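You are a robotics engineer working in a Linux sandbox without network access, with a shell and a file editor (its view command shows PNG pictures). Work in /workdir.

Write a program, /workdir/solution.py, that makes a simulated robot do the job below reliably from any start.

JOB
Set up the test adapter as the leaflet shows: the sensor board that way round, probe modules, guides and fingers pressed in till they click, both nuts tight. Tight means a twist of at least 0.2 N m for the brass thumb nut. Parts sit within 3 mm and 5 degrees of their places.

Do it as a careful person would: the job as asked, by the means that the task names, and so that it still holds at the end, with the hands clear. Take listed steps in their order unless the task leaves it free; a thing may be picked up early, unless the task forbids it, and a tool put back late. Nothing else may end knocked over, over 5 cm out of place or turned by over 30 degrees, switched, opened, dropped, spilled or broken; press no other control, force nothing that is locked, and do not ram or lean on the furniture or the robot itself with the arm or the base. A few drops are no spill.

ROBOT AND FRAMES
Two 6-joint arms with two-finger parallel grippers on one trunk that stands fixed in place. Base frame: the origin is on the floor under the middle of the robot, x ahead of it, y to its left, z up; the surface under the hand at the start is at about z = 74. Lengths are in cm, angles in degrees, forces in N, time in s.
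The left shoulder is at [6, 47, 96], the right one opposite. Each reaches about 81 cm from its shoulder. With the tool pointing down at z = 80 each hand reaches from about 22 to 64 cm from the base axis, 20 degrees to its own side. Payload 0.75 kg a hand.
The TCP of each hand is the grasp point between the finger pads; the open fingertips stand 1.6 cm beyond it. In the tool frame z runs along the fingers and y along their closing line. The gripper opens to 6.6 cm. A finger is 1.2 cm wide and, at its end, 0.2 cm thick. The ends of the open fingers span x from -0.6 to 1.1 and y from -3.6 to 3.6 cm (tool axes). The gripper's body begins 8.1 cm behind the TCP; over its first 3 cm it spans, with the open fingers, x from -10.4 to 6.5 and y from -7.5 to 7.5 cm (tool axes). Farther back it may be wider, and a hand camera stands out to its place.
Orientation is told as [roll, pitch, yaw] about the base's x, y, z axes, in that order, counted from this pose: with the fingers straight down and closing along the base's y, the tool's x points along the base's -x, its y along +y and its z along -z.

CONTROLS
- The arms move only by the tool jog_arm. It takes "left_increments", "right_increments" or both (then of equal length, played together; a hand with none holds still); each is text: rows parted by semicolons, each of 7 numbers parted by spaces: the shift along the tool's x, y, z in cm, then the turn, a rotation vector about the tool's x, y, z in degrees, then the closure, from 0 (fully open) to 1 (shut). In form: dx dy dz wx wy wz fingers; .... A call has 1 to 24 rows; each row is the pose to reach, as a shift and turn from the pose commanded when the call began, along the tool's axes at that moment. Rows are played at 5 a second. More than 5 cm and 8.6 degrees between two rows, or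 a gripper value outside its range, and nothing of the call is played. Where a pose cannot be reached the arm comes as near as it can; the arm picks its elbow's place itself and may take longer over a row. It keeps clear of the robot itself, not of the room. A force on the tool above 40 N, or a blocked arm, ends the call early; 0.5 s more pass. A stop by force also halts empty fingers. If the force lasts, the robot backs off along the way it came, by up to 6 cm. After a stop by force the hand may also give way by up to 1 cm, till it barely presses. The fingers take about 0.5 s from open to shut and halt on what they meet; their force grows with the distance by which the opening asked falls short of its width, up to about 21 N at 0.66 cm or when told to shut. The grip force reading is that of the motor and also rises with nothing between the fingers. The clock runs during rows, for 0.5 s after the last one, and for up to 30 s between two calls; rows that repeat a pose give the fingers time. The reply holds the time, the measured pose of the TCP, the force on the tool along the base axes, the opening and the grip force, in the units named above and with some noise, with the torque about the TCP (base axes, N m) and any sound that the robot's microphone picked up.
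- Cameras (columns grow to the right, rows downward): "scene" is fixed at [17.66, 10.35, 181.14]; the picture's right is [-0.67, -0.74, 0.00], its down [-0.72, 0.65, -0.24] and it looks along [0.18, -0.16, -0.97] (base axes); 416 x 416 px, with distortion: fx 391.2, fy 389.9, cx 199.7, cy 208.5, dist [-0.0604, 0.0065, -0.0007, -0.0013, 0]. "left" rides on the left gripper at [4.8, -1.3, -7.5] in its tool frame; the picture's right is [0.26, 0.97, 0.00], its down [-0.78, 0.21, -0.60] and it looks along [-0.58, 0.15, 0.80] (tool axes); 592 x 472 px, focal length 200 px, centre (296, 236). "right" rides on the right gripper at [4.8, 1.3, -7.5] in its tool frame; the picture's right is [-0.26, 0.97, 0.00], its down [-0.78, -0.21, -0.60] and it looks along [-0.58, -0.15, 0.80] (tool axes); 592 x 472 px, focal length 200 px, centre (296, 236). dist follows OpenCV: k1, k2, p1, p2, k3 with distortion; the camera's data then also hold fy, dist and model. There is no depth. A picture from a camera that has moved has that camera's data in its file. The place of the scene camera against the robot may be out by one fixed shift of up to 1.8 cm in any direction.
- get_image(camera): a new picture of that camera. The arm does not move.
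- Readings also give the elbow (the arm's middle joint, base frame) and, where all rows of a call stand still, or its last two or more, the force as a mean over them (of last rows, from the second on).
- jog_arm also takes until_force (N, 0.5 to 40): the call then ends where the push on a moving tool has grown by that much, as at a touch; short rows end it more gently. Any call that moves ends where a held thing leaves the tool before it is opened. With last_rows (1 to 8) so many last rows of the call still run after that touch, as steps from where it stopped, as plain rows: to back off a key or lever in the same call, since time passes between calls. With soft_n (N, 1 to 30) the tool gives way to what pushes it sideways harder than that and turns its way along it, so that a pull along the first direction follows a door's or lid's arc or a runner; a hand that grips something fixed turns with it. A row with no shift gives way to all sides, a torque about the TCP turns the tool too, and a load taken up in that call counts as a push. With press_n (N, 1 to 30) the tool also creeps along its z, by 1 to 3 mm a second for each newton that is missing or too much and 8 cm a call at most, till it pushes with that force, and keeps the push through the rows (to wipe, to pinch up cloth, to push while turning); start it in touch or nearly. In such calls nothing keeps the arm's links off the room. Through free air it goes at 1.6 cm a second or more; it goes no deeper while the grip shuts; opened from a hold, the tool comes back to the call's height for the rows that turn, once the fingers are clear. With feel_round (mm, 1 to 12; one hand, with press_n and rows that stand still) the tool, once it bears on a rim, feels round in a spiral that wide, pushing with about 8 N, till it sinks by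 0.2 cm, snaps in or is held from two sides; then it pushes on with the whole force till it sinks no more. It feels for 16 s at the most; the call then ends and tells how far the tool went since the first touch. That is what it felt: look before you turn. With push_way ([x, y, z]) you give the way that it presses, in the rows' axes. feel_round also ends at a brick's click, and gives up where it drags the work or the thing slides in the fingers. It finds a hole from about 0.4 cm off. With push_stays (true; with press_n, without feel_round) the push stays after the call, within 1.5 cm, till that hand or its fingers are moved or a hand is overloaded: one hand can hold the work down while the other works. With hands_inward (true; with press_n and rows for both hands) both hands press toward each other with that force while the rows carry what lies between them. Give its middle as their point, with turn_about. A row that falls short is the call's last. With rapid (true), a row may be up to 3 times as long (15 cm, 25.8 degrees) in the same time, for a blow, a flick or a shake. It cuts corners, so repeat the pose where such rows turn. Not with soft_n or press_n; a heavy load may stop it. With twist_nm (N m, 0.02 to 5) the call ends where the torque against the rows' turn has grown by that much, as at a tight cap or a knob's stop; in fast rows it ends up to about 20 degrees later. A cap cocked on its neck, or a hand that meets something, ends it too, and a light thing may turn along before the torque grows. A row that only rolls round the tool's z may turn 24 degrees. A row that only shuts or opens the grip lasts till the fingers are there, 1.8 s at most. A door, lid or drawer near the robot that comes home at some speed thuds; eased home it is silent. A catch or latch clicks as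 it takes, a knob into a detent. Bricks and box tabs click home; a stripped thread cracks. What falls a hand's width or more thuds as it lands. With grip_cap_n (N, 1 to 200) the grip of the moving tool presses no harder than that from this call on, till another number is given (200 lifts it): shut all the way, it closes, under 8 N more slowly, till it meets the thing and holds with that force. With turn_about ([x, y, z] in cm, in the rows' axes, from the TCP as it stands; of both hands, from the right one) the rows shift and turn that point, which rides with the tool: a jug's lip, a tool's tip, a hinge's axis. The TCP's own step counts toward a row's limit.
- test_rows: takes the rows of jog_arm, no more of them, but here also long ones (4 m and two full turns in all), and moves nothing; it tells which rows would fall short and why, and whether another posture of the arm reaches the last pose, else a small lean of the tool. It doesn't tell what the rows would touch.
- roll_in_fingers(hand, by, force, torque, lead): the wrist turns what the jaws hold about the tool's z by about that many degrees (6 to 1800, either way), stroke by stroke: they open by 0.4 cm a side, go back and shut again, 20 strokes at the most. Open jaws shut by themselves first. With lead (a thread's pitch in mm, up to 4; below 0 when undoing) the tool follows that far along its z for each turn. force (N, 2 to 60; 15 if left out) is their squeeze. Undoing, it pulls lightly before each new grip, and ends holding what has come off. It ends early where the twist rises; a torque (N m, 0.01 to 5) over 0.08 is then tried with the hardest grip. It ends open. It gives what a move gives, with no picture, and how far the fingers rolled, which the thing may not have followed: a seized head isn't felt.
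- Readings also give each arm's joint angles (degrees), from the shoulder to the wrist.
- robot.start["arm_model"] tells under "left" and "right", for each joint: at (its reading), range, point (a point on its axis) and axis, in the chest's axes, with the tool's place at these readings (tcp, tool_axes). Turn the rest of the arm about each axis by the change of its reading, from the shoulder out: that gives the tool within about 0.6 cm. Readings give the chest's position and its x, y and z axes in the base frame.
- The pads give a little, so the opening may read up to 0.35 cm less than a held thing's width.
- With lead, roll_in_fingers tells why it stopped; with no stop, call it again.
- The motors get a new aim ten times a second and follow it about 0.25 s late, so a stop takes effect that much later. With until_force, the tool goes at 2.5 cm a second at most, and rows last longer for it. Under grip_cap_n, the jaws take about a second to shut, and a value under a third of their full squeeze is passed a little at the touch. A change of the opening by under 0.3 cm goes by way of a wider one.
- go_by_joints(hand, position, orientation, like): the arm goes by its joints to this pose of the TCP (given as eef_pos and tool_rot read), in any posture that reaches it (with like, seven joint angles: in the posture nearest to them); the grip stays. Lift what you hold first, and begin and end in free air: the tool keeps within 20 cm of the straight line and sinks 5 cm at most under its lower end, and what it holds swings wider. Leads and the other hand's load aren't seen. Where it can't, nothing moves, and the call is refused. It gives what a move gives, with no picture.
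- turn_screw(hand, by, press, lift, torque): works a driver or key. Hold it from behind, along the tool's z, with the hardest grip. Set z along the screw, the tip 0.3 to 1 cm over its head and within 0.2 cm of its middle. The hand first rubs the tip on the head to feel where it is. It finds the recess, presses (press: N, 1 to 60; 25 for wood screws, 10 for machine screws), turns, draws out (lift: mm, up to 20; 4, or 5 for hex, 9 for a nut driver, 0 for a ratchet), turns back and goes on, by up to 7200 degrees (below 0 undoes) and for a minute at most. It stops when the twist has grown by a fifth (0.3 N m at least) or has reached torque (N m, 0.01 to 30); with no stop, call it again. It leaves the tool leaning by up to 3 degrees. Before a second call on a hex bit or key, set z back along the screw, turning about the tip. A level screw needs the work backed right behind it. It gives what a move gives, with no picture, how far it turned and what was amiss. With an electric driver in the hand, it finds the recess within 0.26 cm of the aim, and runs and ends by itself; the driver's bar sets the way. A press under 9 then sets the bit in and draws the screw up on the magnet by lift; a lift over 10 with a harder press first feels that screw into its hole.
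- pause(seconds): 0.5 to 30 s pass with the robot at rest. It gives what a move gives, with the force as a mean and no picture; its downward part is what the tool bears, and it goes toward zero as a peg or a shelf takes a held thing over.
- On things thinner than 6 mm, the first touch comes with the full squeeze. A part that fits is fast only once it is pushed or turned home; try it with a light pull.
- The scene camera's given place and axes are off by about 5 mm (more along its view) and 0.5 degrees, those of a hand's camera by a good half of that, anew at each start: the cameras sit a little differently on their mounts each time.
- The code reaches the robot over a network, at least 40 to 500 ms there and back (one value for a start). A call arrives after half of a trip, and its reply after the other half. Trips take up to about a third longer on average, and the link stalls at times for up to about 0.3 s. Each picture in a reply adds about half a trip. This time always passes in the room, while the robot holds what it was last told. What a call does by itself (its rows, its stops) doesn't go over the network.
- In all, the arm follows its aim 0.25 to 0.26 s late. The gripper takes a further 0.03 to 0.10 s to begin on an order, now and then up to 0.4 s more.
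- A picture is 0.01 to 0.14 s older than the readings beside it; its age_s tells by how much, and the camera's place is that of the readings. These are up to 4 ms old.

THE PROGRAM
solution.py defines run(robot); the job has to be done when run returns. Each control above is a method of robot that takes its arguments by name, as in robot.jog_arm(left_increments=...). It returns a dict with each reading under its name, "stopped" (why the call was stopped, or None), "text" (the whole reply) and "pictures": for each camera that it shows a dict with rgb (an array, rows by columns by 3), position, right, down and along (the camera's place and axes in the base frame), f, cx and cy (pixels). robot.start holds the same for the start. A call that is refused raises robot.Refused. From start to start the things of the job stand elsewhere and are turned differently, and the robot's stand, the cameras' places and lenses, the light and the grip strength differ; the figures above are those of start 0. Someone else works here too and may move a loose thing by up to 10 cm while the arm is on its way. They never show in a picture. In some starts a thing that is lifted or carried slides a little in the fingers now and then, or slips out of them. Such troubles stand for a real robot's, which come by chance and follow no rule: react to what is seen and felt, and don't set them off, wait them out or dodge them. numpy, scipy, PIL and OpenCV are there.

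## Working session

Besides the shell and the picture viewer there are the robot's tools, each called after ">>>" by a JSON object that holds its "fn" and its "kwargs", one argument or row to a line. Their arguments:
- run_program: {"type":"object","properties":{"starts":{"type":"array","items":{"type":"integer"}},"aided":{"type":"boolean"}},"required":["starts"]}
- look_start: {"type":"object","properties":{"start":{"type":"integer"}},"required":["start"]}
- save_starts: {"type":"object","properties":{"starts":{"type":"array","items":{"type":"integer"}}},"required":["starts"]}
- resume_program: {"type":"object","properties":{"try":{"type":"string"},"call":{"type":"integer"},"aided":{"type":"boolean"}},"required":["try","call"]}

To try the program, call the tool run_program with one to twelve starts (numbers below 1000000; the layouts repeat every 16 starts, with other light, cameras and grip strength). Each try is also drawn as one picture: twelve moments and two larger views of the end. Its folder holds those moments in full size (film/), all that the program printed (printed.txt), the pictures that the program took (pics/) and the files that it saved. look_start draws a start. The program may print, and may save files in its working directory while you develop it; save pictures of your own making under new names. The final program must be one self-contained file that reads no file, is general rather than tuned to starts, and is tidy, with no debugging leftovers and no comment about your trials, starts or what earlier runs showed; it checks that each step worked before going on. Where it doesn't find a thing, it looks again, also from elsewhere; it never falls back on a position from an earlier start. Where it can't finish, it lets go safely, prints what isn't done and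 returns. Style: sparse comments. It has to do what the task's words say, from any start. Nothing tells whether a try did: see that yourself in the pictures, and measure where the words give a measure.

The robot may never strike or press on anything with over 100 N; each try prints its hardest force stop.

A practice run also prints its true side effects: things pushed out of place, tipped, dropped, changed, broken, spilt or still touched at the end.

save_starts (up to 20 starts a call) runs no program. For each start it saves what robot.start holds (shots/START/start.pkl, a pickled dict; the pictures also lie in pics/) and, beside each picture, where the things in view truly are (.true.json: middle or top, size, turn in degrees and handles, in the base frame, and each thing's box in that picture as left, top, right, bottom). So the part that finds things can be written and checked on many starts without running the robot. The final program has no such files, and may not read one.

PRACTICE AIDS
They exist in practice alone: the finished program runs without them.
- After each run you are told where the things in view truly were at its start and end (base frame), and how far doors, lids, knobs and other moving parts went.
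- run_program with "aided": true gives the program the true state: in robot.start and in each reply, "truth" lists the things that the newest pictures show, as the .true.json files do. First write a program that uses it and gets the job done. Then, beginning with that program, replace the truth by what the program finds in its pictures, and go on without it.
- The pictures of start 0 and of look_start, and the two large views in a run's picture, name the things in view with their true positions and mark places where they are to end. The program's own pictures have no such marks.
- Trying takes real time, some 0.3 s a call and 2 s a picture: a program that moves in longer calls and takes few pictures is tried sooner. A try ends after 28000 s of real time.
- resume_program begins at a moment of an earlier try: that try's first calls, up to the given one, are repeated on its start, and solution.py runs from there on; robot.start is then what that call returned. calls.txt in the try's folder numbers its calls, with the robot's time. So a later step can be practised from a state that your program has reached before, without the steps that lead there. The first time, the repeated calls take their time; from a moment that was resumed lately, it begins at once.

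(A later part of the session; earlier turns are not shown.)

View /workdir/v/a.png

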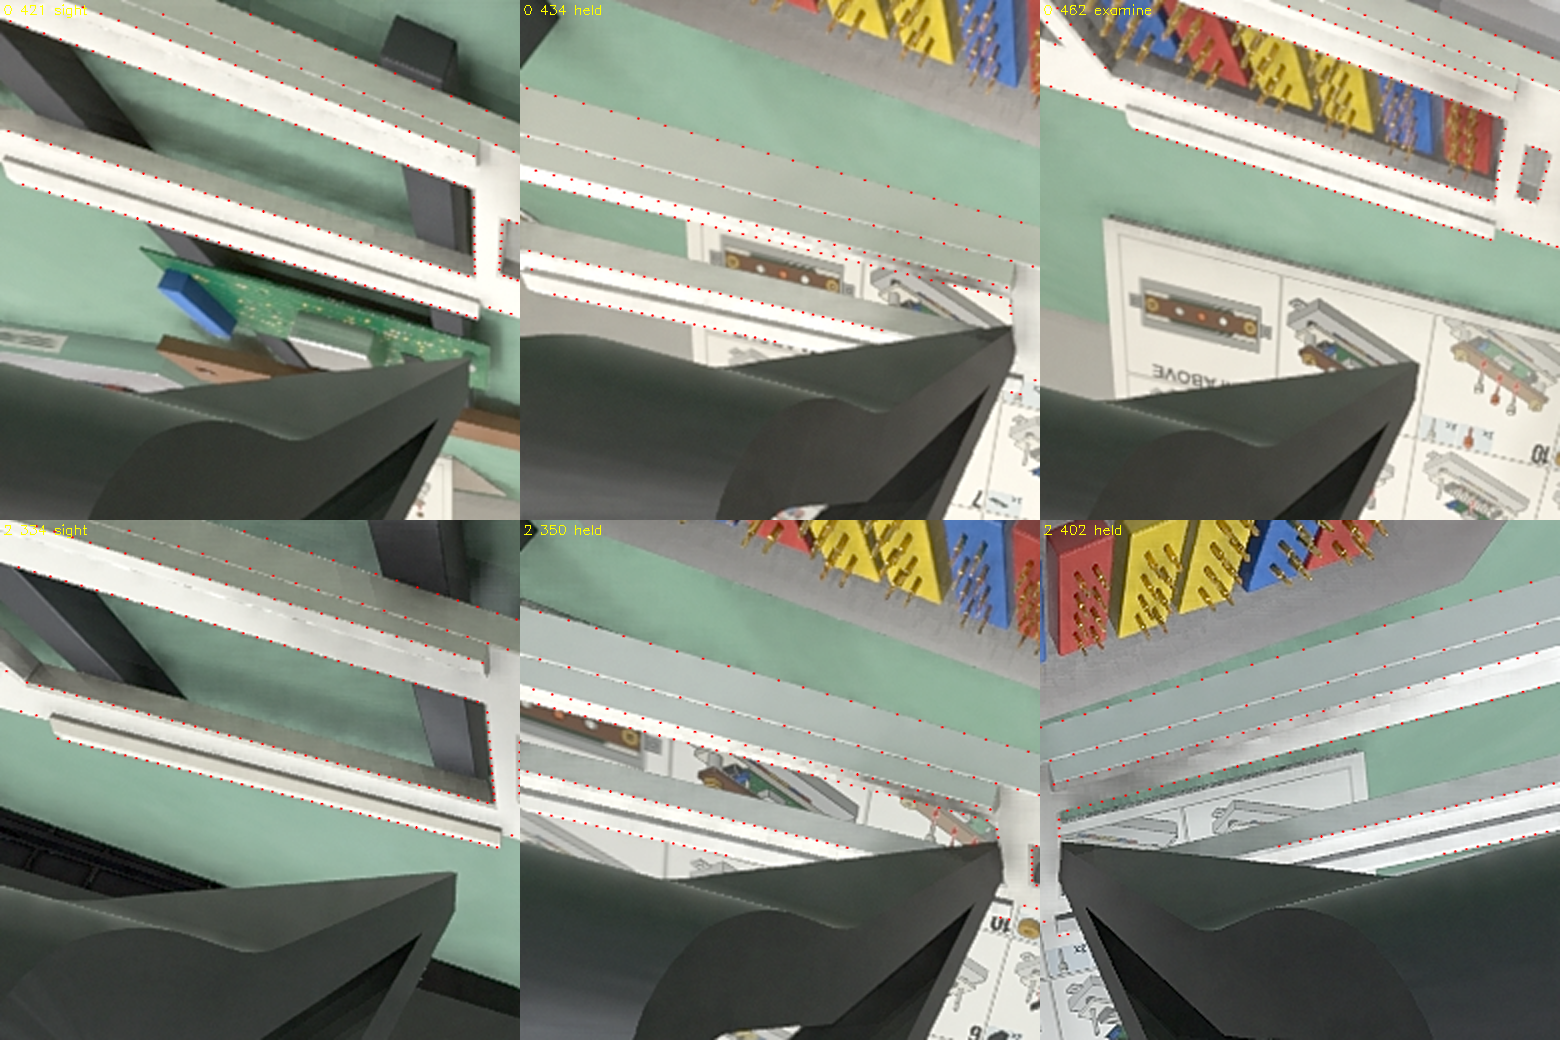

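```bash
cd /workdir; for r in 0 1 2 3; do awk '/CHECKPOINT survey/{exit} {print}' runs/035_start$r/out.txt | tr -s ' ' | grep "cand\|^scene\|^found.*\(sleeve\|board\)" | cut -c1-80; echo; done | head -90; cat runs/035_start0/printed.txt | tail -5 | cut -c1-300
```

```text
scene leaflet ['0.94', '0.83', '0.82', '0.74', '0.70']
scene tray ['1.00', '0.78', '0.64']
scene finger stand ['0.99']
scene carrier ['0.99']
scene sensor board ['0.92']
found sensor board [47.32 24.6 75.2 ] -17.1
scene bar ['0.98']
scene nut ['1.00', '1.00']
scene nut ['1.00']
 cand short sleeve 0 [ 44.05 -11.45 74. ] score 0.99 share 0.65 n 16
 cand short sleeve 0 [ 53.01 -23.34 74. ] score 0.82 share 0.13 n 2
found short sleeve [ 44.17 -11.51 74. ] 0.0
 cand short sleeve 0 [ 53.01 -23.34 74. ] score 0.82 share 0.13 n 2
 cand tall sleeve 0 [40.3 -7.55 74. ] score 1.00 share 0.70 n 20
found tall sleeve [40.31 -7.56 74.01] -0.0
 cand short sleeve 0 [50.45 2.76 74. ] score 1.00 share 0.79 n 20
 cand short sleeve 0 [49.82 18.74 74. ] score 0.89 share 0.28 n 5
 cand short sleeve 0 [51.24 18.46 74. ] score 0.86 share 0.33 n 5
 cand short sleeve 0 [56.65 16.81 74. ] score 0.68 share 0.45 n 7
 cand short sleeve 0 [43.98 -1.09 74. ] score 0.63 share 0.60 n 15
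found short sleeve [50.39 2.78 74. ] 0.0
 cand tall sleeve 0 [43.92 0.1 74. ] score 0.91 share 0.73 n 21
found tall sleeve [43.89 0.15 74.01] -0.0

scene leaflet ['0.96', '0.86', '0.83', '0.72', '0.69']
scene tray ['0.99', '0.82', '0.75', '0.72', '0.69']
scene finger stand ['0.98', '0.73']
scene carrier ['0.99']
scene sensor board ['0.71']
scene bar ['0.98', '0.65', '0.59']
scene nut ['1.00', '1.00']
scene nut ['1.00']
 cand short sleeve 0 [43.01 -0.41 74. ] score 0.92 share 0.75 n 16
 cand short sleeve 0 [ 43.8 -13.1 74. ] score 0.69 share 0.54 n 12
found short sleeve [43.17 -0.76 73.99] -0.0
 cand short sleeve 0 [ 43.8 -13.1 74. ] score 0.69 share 0.54 n 12
found short sleeve [ 43.74 -13.16 74. ] -0.0
 cand tall sleeve 0 [44.31 3.71 74. ] score 1.00 share 0.75 n 19
found tall sleeve [44.25 3.71 74.01] -0.0
 cand sensor board 0 [ 36. -41.78 75.2 ] score 0.57 share 0.01 n 0
 cand sensor board 0 [51.6 28.44 75.2 ] score 0.93 share 0.83 n 111
found sensor board [51.3 28.56 75.24] 18.1
 cand tall sleeve 0 [ 32.6 -17.66 74. ] score 0.55 share 0.00 n 0
 cand tall sleeve 0 [42.75 -5.5 74. ] score 0.55 share 0.00 n 0
 cand tall sleeve 0 [58. 10.19 74. ] score 0.91 share 0.39 n 10
found tall sleeve [58.23 10.01 74. ] 0.0

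scene leaflet ['0.94', '0.83', '0.77', '0.76', '0.74']
scene tray ['0.83', '0.79', '0.61', '0.55']
scene finger stand ['1.00', '0.68']
scene carrier ['0.98']
scene sensor board ['0.83']
found sensor board [48.16 27. 75.2 ] 28.8
scene bar ['0.98', '0.65']
scene nut ['1.00', '1.00', '0.82']
scene nut ['1.00', '0.82']
 cand short sleeve 0 [ 50.64 -11.65 74. ] score 0.99 share 0.79 n 19
found short sleeve [ 50.47 -11.55 74. ] 0.0
 cand tall sleeve 0 [40.58 -2.7 74. ] score 0.98 share 0.75 n 20
 cand tall sleeve 0 [ 57.63 -20.75 74. ] score 0.77 share 0.69 n 12
found tall sleeve [40.57 -2.76 74.01] 0.0
 cand tall sleeve 0 [ 57.63 -20.75 74. ] score 0.77 share 0.69 n 12
found tall sleeve [ 57.68 -20.55 74. ] 0.0
 cand short sleeve 0 [46.25 6.38 74. ] score 1.00 share 0.75 n 18
found short sleeve [46.12 6.36 74. ] 0.0

scene leaflet ['0.87', '0.84', '0.80', '0.73', '0.72']
scene tray ['1.00', '0.73', '0.66', '0.64']
scene finger stand ['1.00', '0.75']
scene carrier ['0.99', '0.63']
scene sensor board ['0.95']
found sensor board [55.48 29.4 75.2 ] -15.9
scene bar ['0.98', '0.61']
scene nut ['1.00', '1.00']
scene nut ['1.00']
 cand short sleeve 0 [ 42.79 -10.46 74. ] score 0.94 share 0.59 n 14
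 cand short sleeve 0 [43.85 -3.14 74. ] score 0.91 share 0.73 n 17
 cand short sleeve 0 [ 43.45 -11.56 74. ] score 0.72 share 0.56 n 13
 cand short sleeve 0 [ 52.69 -10.77 74. ] score 0.66 share 0.09 n 2
found short sleeve [44.03 -3.34 74. ] -0.0
 cand short sleeve 0 [ 42.79 -10.46 74. ] score 0.94 share 0.59 n 14
 cand short sleeve 0 [ 43.45 -11.56 74. ] score 0.72 share 0.56 n 13
 cand short sleeve 0 [ 52.69 -10.77 74. ] score 0.66 share 0.09 n 2
found short sleeve [ 42.85 -10.21 74. ] 0.0
 cand tall sleeve 0 [39.41 -5.89 74. ] score 1.00 share 0.71 n 19
found tall sleeve [39.39 -5.89 74.01] 0.0
 cand tall sleeve 0 [50.64 -0. 74. ] score 0.93 share 0.83 n 23
 cand tall sleeve 0 [56. 9.1 74. ] score 0.61 share 0.47 n 13
 cand tall sleeve 0 [46.46 1.38 74. ] score 0.55 share 0.01 n 0
found tall sleeve [50.62 0.01 74. ] -0.0
tall sleeve: the tall sleeve is not where it was
tall sleeve: the tall sleeve is not where it was
tall sleeve: the tall sleeve is not where it was
tall sleeve: the tall sleeve is not where it was
STOPPED the tall sleeve could not be fitted
```

```bash
cd /workdir && ls && wc -l src/*.py
```

```text
aims.py
calib.py
collect.py
crops.py
dev.py
ed.py
exp.py
exp_mod1.py
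expbase.py
fric.pkl
harness.py
kdata.pkl
kin.py
ld.py
mont.py
o.sh
ortho.py
pics
probe_lib.py
refit.py
replay.py
rig0.pkl
runs
sec.sh
shots
solution.py
src
src_035
src_old
start0
t1.py
t10.py
t11.py
t12.py
t13.py
t14.py
t15.py
t16.py
t17.py
t18.py
t19.py
t2.py
t20.py
t21.py
t22.py
t23.py
t24.py
t25.py
t26.py
t27.py
t28.py
t29.py
t3.py
t30.py
t4.py
t5.py
t6.py
t7.py
t8.py
t9.py
v
  145 src/a_geom.py
  290 src/b_vision.py
   88 src/b_wcolour.py
  315 src/c_arm.py
   83 src/d_parts.py
  251 src/e_plan.py
  254 src/f_bench.py
  187 src/g_hands.py
  340 src/h_job.py
 1953 total
```

```bash
cd /workdir && cat src/a_geom.py src/c_arm.py
```

```text
"""Assembles the test adapter with two soft arms, guided by the hand cameras."""
import re

import cv2
import numpy as np
from scipy.optimize import linear_sum_assignment
from scipy.spatial import ConvexHull
from scipy.spatial.transform import Rotation

UP = np.array([0.0, 0.0, 1.0])
DOWN = np.diag([-1.0, 1.0, -1.0])
TABLE = 74.0


# ---------------------------------------------------------------- geometry

def rot(vector):
    return cv2.Rodrigues(np.radians(np.asarray(vector, float)))[0]


def unrot(matrix):
    return Rotation.from_matrix(matrix).as_rotvec(degrees=True)


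def rx(angle):
    return rot([angle, 0, 0])


def ry(angle):
    return rot([0, angle, 0])


def rz(angle):
    return rot([0, 0, angle])


def frame(place=(0, 0, 0), turn=None):
    T = np.eye(4)
    T[:3, 3] = place
    if turn is not None:
        T[:3, :3] = turn
    return T


def inv(T):
    return frame(-T[:3, :3].T @ T[:3, 3], T[:3, :3].T)


def apply(T, points):
    return np.asarray(points, float) @ T[:3, :3].T + T[:3, 3]


def shifted(T, by):
    return frame(by) @ T


def nudge(T, step):
    """T shifted and turned along its own axes."""
    return T @ frame(step[:3], rot(step[3:]))


def between(A, B):
    """The step with which nudge(A, step) is B."""
    D = inv(A) @ B
    return np.r_[D[:3, 3], unrot(D[:3, :3])]


def norm(v):
    return float(np.linalg.norm(v))


def unit(v):
    return np.asarray(v, float) / max(norm(v), 1e-9)


def corners(xs, ys, zs):
    return np.array([(x, y, z) for x in xs for y in ys for z in zs], float)


def wrap(angle, period=360.0):
    return (angle + period / 2) % period - period / 2


def yaw_of(T):
    return float(np.degrees(np.arctan2(T[1, 0] - T[0, 1], T[0, 0] + T[1, 1])))


def lean_of(T):
    return float(np.degrees(np.arccos(np.clip(T[2, 2], -1, 1))))


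def leaning(heading, tilt, spin=0.0):
    """Tool axes: fingers tilted from straight down toward the heading, then spun."""
    return rz(heading) @ ry(-tilt) @ rz(spin) @ DOWN


# -------------------------------------------------------------- kinematics

SHOULDER = np.array([6.0, -47.0, 96.0])
UPPER, FORE, HAND = np.array([5.955, 0.0, 30.0]), 30.0, 19.98
MIRROR = np.diag([1.0, -1.0, 1.0, 1.0])
FLANGE = ry(-90) @ DOWN


def sided(side, T):
    return MIRROR @ T @ MIRROR if side == 'left' else T


def forward(side, q):
    upper = rz(q[0]) @ ry(q[1])
    fore = upper @ ry(q[2] - 90)
    R = fore @ rx(q[3]) @ ry(q[4]) @ rx(q[5]) @ FLANGE
    return sided(side, frame(SHOULDER + upper @ UPPER + fore[:, 0] * FORE + R[:, 2] * HAND, R))


def jacobian(side, q):
    """The tool's shift (cm) and turn (degrees) along the base's axes, per degree of each joint."""
    T = forward(side, q)
    moved = [forward(side, q + 0.01 * e) for e in np.eye(6)]
    return np.array([np.r_[M[:3, 3] - T[:3, 3], unrot(M[:3, :3] @ T[:3, :3].T)] for M in moved]).T / 0.01


def wrist_of(side, T):
    T = sided(side, T)
    return T[:3, 3] - HAND * T[:3, 2] - SHOULDER


def arm_joints(w):
    """Waist, shoulder and elbow for a place of the wrist, told from the shoulder."""
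    a, d = norm(UPPER), norm(w)
    crank = np.degrees(np.arctan2(UPPER[0], UPPER[2]))
    bend = np.degrees(np.arccos(np.clip((d * d - a * a - FORE ** 2) / (2 * a * FORE), -1, 1)))
    rise = np.degrees(np.arcsin(w[2] / d) + np.arccos(np.clip((d * d + a * a - FORE ** 2) / (2 * a * d), -1, 1)))
    return np.array([np.degrees(np.arctan2(w[1], w[0])), 90 - crank - rise, bend + crank])


def joints_for(side, T, near=None):
    """Joint angles for a pose: the wrist nearest to near, or else with the least forearm roll."""
    q = arm_joints(wrist_of(side, T))
    E = (rz(q[0]) @ ry(q[1] + q[2] - 90)).T @ sided(side, T)[:3, :3] @ FLANGE.T
    w = np.degrees([np.arctan2(E[1, 0], -E[2, 0]), np.arccos(np.clip(E[0, 0], -1, 1)), np.arctan2(E[0, 1], E[0, 2])])
    other = wrap(w * [1, -1, 1] + [180, 0, 180])
    if near is None:
        return np.r_[q, w if abs(w[0]) < 115 else other]
    return np.r_[q, min((w, other), key=lambda v: norm(v - near[3:]))]


# ------------------------------------------------------------------ the hand

OPEN = 6.6
TIP = np.array([0.25, 0.0, 1.68])
BLADE = np.array([(-0.23, 0.05, 1.7), (0.75, 0.05, 1.7), (-0.23, 0.25, 1.7), (0.75, 0.25, 1.7), (2.15, 0.45, -4.0),
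                  (2.15, 2.67, -4.0), (-2.65, 0.7, -5.1), (-2.4, 0.75, -5.7), (-2.0, 2.7, -5.5)])
KNUCKLE = np.array([(x, d, z) for x, z in ((2.15, -4.0), (2.5, -4.7), (2.58, -5.4), (2.3, -5.8), (0, -5.9))
                    for d in (0.55, 2.75)])
SLIDE = np.array([(x, d, z) for x in (-1.9, 1.95) for d in (0.78, 2.75) for z in (-5.8, -7.4)])


def on_finger(points, width, sign):
    return (np.asarray(points, float) + [0, width / 2, 0]) * [1, sign, 1]


def finger_edges(width):
    shape = Shape()
    for sign in (-1, 1):
        shape.line(*on_finger([(0.71, 0.57, 1.72), (1.48, 1.97, -1.78)], width, sign))
        shape.line(*on_finger([(-0.23, 0.09, 1.72), (-2.41, 0.68, -4.28)], width, sign))
        shape.line(*on_finger([(0.71, 0.05, 1.72), (-0.23, 0.05, 1.72)], width, sign), 2.0)
    return shape


class Halt(Exception):
    """A step did not work out."""


# ------------------------------------------------------------------- the arm

STIFFNESS = np.radians([77.0, 260.0, 220.0, 48.0, 80.0, 12.0])
LIMITS = np.array([[-170, 170], [-100, 68.8], [22, 160], [-168, 168], [-100, 121], [-168, 168]])


def pose_read(reply, side):
    turn = Rotation.from_euler('xyz', reply[side + '_tool_rot'], degrees=True).as_matrix()
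    return frame(reply[side + '_eef_pos'], turn @ DOWN)


def gap(A, B):
    """Shift and turn from A to B along the base's axes."""
    return np.r_[B[:3, 3] - A[:3, 3], unrot(B[:3, :3] @ A[:3, :3].T)]


class Arm:
    """One arm. Poses are true ones: the readings with the joints' offsets added.

    Friction leaves each joint a dead band round its aim; lean tells at which end of it the joint rests.
    """

    def __init__(self, robot, side, heard):
        self.robot, self.side, self.heard = robot, side, heard
        self.nominal = inv(pose_read(robot.start, side)) @ View(robot.start['pictures'][side]).pose
        self.errors = np.zeros(12)
        self.take(robot.start)
        self.aim, self.lean, self.lost = self.q.copy(), np.zeros(6), True
        self.trim, self.closure = np.zeros((2, 6)), 0.0

    def take(self, reply):
        self.fuse(np.delete(reply[self.side + '_joint angles'], 2).astype(float), pose_read(reply, self.side))
        self.width = float(reply[self.side + '_width'])
        self.heard += re.findall('snap|pop', str(reply.get('heard')))
        self.reply = reply

    def fuse(self, q, T):
        weight = 1 / np.r_[[0.015] * 3, [0.05] * 3]
        A = np.vstack([jacobian(self.side, q) * weight[:, None], np.eye(6) / 0.08])
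        self.q = q + np.linalg.lstsq(A, np.r_[gap(forward(self.side, q), T) * weight, np.zeros(6)], rcond=None)[0]

    @property
    def pose(self):
        return forward(self.side, self.q + self.errors[:6])

    def camera(self, errors=None):
        errors = self.errors if errors is None else errors
        return forward(self.side, self.q + errors[:6]) @ nudge(self.nominal, errors[6:])

    def joints(self, T, near=None):
        return joints_for(self.side, T, None if near is None else near + self.errors[:6]) - self.errors[:6]

    def view_of(self, picture):
        view = View(picture)
        self.fuse(self.q, view.pose @ inv(self.nominal))
        view.pose = nudge(self.nominal, self.errors[6:])
        mask = np.zeros_like(view.free)
        for part in (BLADE, KNUCKLE, SLIDE):
            for sign in (-1, 1):
                outline = np.clip(view.project(on_finger(part, self.width, sign)), -5000, 5000)
                cv2.fillConvexPoly(mask, cv2.convexHull(np.rint(outline).astype(np.int32)), 1)
        view.free[cv2.dilate(mask, np.ones((7, 7), np.uint8)) > 0] = 0
        view.pose = self.camera()
        return view

    def look(self):
        return self.view_of(self.robot.get_image(camera=self.side)['pictures'][self.side])

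    def band(self, q):
        """Middle and half width of each joint's dead band, which follow the arm's weight."""
        J = jacobian(self.side, q)
        elbow = 30.6 * np.sin(np.radians(q[1] + 11.2))
        wrist = norm(wrist_of(self.side, forward(self.side, q))[:2])
        sag = 0.12 + 0.02 * elbow + 0.0112 * wrist + 0.25 * max(-J[2, 4], 0)
        middle = np.array([0, -sag, -0.42, 1.1 * J[2, 3], 0.4 * J[2, 4], 0])
        return middle, np.array([0.13, 0.1 + 0.68 * sag, 0.4, 0.15, 0.19, 0.14])

    def send(self, aims, closures=None, **options):
        start = forward(self.side, self.aim)
        closures = [self.closure] * len(aims) if closures is None else closures
        rows = ';'.join(' '.join('%.4f' % v for v in np.r_[between(start, forward(self.side, q)), c])
                        for q, c in zip(aims, closures))
        reply = self.robot.jog_arm(**{self.side + '_increments': rows}, **options)
        self.aim, self.closure = np.array(aims[-1]), closures[-1]
        self.take(reply)
        if reply['stopped'] or 'out of reach' in reply['text']:
            self.aim, self.lean, self.lost = self.q + self.band(self.q)[0], np.zeros(6), True
            return False
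        return True

    def play(self, aims, **options):
        """Sends the aims in as many rows and calls as the limits ask for."""
        rows, last = [], self.aim
        for q in aims:
            step = gap(forward(self.side, last), forward(self.side, q))
            n = int(max(norm(step[:3]) / 4.5, norm(step[3:]) / 7.8, np.abs(q - last).max() / 12)) + 1
            rows += [last + (q - last) * k / n for k in range(1, n + 1)]
            last = q
        calls = -(-len(rows) // 24)
        return all(self.send(part, **options) for part in np.array_split(np.array(rows), calls))

    def regain(self):
        """Makes the commanded pose known again; the hand must be in free air."""
        aim = self.q + self.band(self.q)[0]
        aim[2] = max(aim[2], LIMITS[2, 0] + 4)
        T = forward(self.side, aim)
        turn = Rotation.from_matrix(T[:3, :3] @ DOWN).as_euler('xyz', degrees=True)
        try:
            self.take(self.robot.go_by_joints(hand=self.side, position=T[:3, 3].tolist(), orientation=turn.tolist(),
                                              like=np.insert(aim, 2, 0).tolist()))
        except self.robot.Refused:
            return
        self.aim, self.lean, self.lost = aim, np.zeros(6), False

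    def offset(self, q, lean):
        """How far the aim must lie from q for the joints to come to rest there from that side."""
        middle, half = self.band(q)
        return middle + 0.95 * half * lean + np.where(lean > 0, self.trim[1], self.trim[0]) * np.abs(lean)

    def follow(self, path, free=True, width=None):
        """Moves along joint angles, taking up each joint's dead band; a move through free air teaches the trim."""
        if self.lost:
            self.regain()
        aims, last, path, run = [], self.q, np.array(path), np.zeros(6)
        if width is not None:
            self.closure, aims = float(np.clip(1 - width / OPEN, 0, 1)), [self.aim] * 2
        for k, q in enumerate(path):
            ahead = path[min(k + 1, len(path) - 1):] - last
            first = ahead[(np.abs(ahead) > 0.06).argmax(0), np.arange(6)]
            lean = np.where(np.abs(first) > 0.06, np.sign(first), self.lean)
            if k == 0 and (lean != self.lean)[:3].any():
                aims.append(last + 0.9 * self.offset(last, lean) + 0.1 * self.offset(last, self.lean))
            aims.append(q + self.offset(q, lean))
            run = np.where(lean == self.lean, run, 0) + np.abs(q - last)
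            self.lean, last = lean, q
        if not self.play(aims):
            raise Halt('the %s arm was stopped on its way' % self.side)
        for j in np.flatnonzero((run > 0.25) & free):
            side = int(self.lean[j] > 0)
            self.trim[side, j] = np.clip(self.trim[side, j] + 0.5 * np.clip(last[j] - self.q[j], -0.5, 0.5), -0.8, 0.8)

    def above(self, T, height):
        """Joint angles over T from which every joint comes down to it from one definite side."""
        low = self.joints(T, self.q)
        outward = low[2] > 33 and self.joints(shifted(T, height * UP), low)[2] < low[2] + 0.3
        step = self.joints(shifted(T, height * UP + self.outward() * (0.25 if outward else -0.25)), low) - low
        return low + np.where(np.abs(step) < 0.3, np.where(step < -0.15, -0.3, 0.3), step)

    def rise(self, T, height):
        goal = self.above(T, height)
        self.follow([self.q + (goal - self.q) * t for t in (0.35, 0.7, 0.9, 1.0)])

    def land(self, T, pace=0.25, free=False):
        """Comes over T first and then straight down to it."""
        height = max(self.pose[2, 3] - T[2, 3], 0.1)
        n = int(height / pace) + 1
        heights = height * (1 - np.arange(n + 1) / n)
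        line = np.array([self.joints(shifted(T, h * UP), self.q) for h in heights])
        aside = np.clip((heights / height - 0.3) / 0.7, 0, 1)[:, None] * (self.q - line[0])
        self.follow(np.clip(line + aside, np.minimum(self.q, line[-1]), np.maximum(self.q, line[-1]))[1:], free)

    def line_to(self, T, start=None, pace=2.5):
        """Joint angles along a straight line, easing in and out."""
        q = self.q if start is None else start
        A = forward(self.side, q + self.errors[:6])
        goal, step = self.joints(T, q), gap(A, T)
        return self.course(q, goal, [A[:3, 3], T[:3, 3]], pace) if norm(step[3:]) > 12 else self.straight(q, A, step, pace)

    def straight(self, q, A, step, pace):
        n, path = int(max(norm(step[:3]) / pace, norm(step[3:]) / 4) * 1.4) + 2, []
        for t in np.sin(np.arange(1, n + 1) / n * np.pi / 2):
            q = self.joints(frame(A[:3, 3] + t * step[:3], rot(t * step[3:]) @ A[:3, :3]), q)
            q[2] = max(q[2], LIMITS[2, 0] - 2)
            path.append(q)
        return path

    def course(self, q0, q1, places, pace=3.5, turning=(0.0, 1.0)):
        """Joint angles that lead the TCP through the places while the wrist's joints turn evenly."""
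        places = np.array(places)
        lengths = np.r_[0, np.cumsum(np.linalg.norm(np.diff(places, axis=0), axis=1) + 1e-6)]
        turn = np.abs(q1 - q0).max() / (turning[1] - turning[0])
        n = int(max(lengths[-1] / pace, turn / 7) * 1.25) + 3
        offsets, path, q = self.errors[:6], [], q0 + self.errors[:6]
        for s in np.arange(1, n) / n:
            t = s - 0.1 * np.sin(2 * np.pi * s)
            place = np.array([np.interp(t * lengths[-1], lengths, places[:, i]) for i in range(3)])
            q = np.r_[q[:3], (q0 + offsets + np.interp(t, turning, (0, 1)) * (q1 - q0))[3:]]
            for _ in range(12):
                wrist = wrist_of(self.side, frame(place, forward(self.side, q)[:3, :3]))
                wrist[:2] *= min(1.0, np.sqrt(max(60.15 ** 2 - wrist[2] ** 2, 1)) / norm(wrist[:2]))
                q[:3] += 0.7 * (arm_joints(wrist) - q[:3])
            path.append(q - offsets)
        return path + [q1]

    def move(self, T, pace=2.5, free=True):
        self.follow(self.line_to(T, pace=pace), free)

    def way(self, T, height):
        """Joint angles that lead up to that height, across and down to T."""
        here, there = self.pose[:3, 3], T[:3, 3]
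        top = [np.r_[p[:2], max(height, p[2])] for p in (here, there)]
        lengths = np.array([top[0][2] - here[2], norm(top[1] - top[0]), top[1][2] - there[2]]) + 0.5
        turning = np.cumsum(lengths)[:2] / lengths.sum() + np.array([-0.3, 0.3]) * lengths[[0, 2]] / lengths.sum()
        return self.course(self.q, self.joints(T), [here, *top, there], turning=turning)

    def fingers(self, width, rows=3):
        closure = float(np.clip(1 - width / OPEN, 0, 1))
        self.send([self.aim] * rows, [closure] * rows)

    def ramp(self, aim, rows=3):
        if not self.play([self.aim + (aim - self.aim) * k / rows for k in range(1, rows + 1)]):
            raise Halt('the %s arm was stopped while it pushed' % self.side)

    def outward(self):
        return unit(np.r_[self.pose[:2, 3] - sided(self.side, frame(SHOULDER))[:2, 3], 0])

    def load(self, force, at):
        """The change of aim with which the joints bear on a point with that force."""
        J = jacobian(self.side, self.q + self.errors[:6])
        moment = np.cross(at - self.pose[:3, 3], force)
        return (np.degrees(J[:3].T @ force) + J[3:].T @ moment) / 100 / STIFFNESS


class Rig:
    """Learns the joints' offsets, the cameras' mounts and the base plate's place from pictures of the plate."""

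    def __init__(self, arms, base):
        self.arms = arms
        own = np.r_[0.5, 0.5, 0.5, 3.5, 3.5, 3.5, 0.3, 0.3, 0.35, 0.25, 0.25, 0.25]
        self.state = np.r_[np.zeros(24), base[:3, 3], yaw_of(base)]
        self.cov = np.diag(np.r_[own, own, 1.2, 1.2, 0.03, 2.5] ** 2)

    def base(self, state=None):
        state = self.state if state is None else state
        return frame(state[24:27], rz(state[27]))

    def own(self, arm, state):
        k = 12 * self.arms.index(arm)
        return state[k:k + 12]

    def linear(self, seen):
        now = seen(self.state)
        return now, np.array([between(now, seen(self.state + 0.01 * e)) for e in np.eye(28)]).T / 0.01

    def update(self, seen, measured, noise):
        start = self.state
        for _ in range(2):
            now, H = self.linear(seen)
            gain = self.cov @ H.T @ np.linalg.inv(H @ self.cov @ H.T + noise)
            self.state = start + gain @ (between(now, measured) + H @ (self.state - start))
        self.cov = self.cov - gain @ H @ self.cov
        for arm in self.arms:
            arm.errors = self.own(arm, self.state).copy()

    def doubt(self, arm, T):
        """Covariance of a thing's pose as this arm's camera would tell it."""
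        H = self.linear(lambda state: inv(arm.camera(self.own(arm, state))) @ T)[1]
        return H @ self.cov @ H.T

    def learn_mount(self, arm, picture):
        view = View(picture)
        view.pose, T = np.eye(4), inv(arm.nominal)
        weak = carried(spread([0.4] * 3, [0.3] * 3), T)
        fit = locate(view, finger_edges(arm.width), T, weak)
        if fit.share > 0.75:
            self.update(lambda state: inv(nudge(arm.nominal, self.own(arm, state)[6:])), fit.pose,
                        np.linalg.inv(fit.info) + np.diag(np.square([0.02, 0.02, 0.02, 0.1, 0.1, 0.1])))
        return fit.share > 0.75

    def learn_base(self, arm, view, shape, others=()):
        """Fits the base plate in this view; returns its pose there, or None."""
        def seen(state):
            return inv(arm.camera(self.own(arm, state))) @ self.base(state)

        flex = carried(spread([0.07] * 3, [0.12] * 3), inv(arm.pose) @ self.base())
        H = self.linear(seen)[1]
        cov = H @ self.cov @ H.T + np.linalg.inv(flex)
        search = locate if np.sqrt(np.diag(cov)[:3].max()) > 0.2 else lambda *a: refine(*a[:3], *a[2:], (4, 3, 2, 2))
        fit = search(view, shape, self.base(), np.linalg.inv(2 * cov), others)
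        if fit.share < 0.45 or fit.count < 25:
            return None
        measured = inv(view.pose) @ fit.pose
        self.update(seen, measured, 2 * np.linalg.inv(fit.info) + np.linalg.inv(flex))
        view.pose = arm.camera()
        return view.pose @ measured
```

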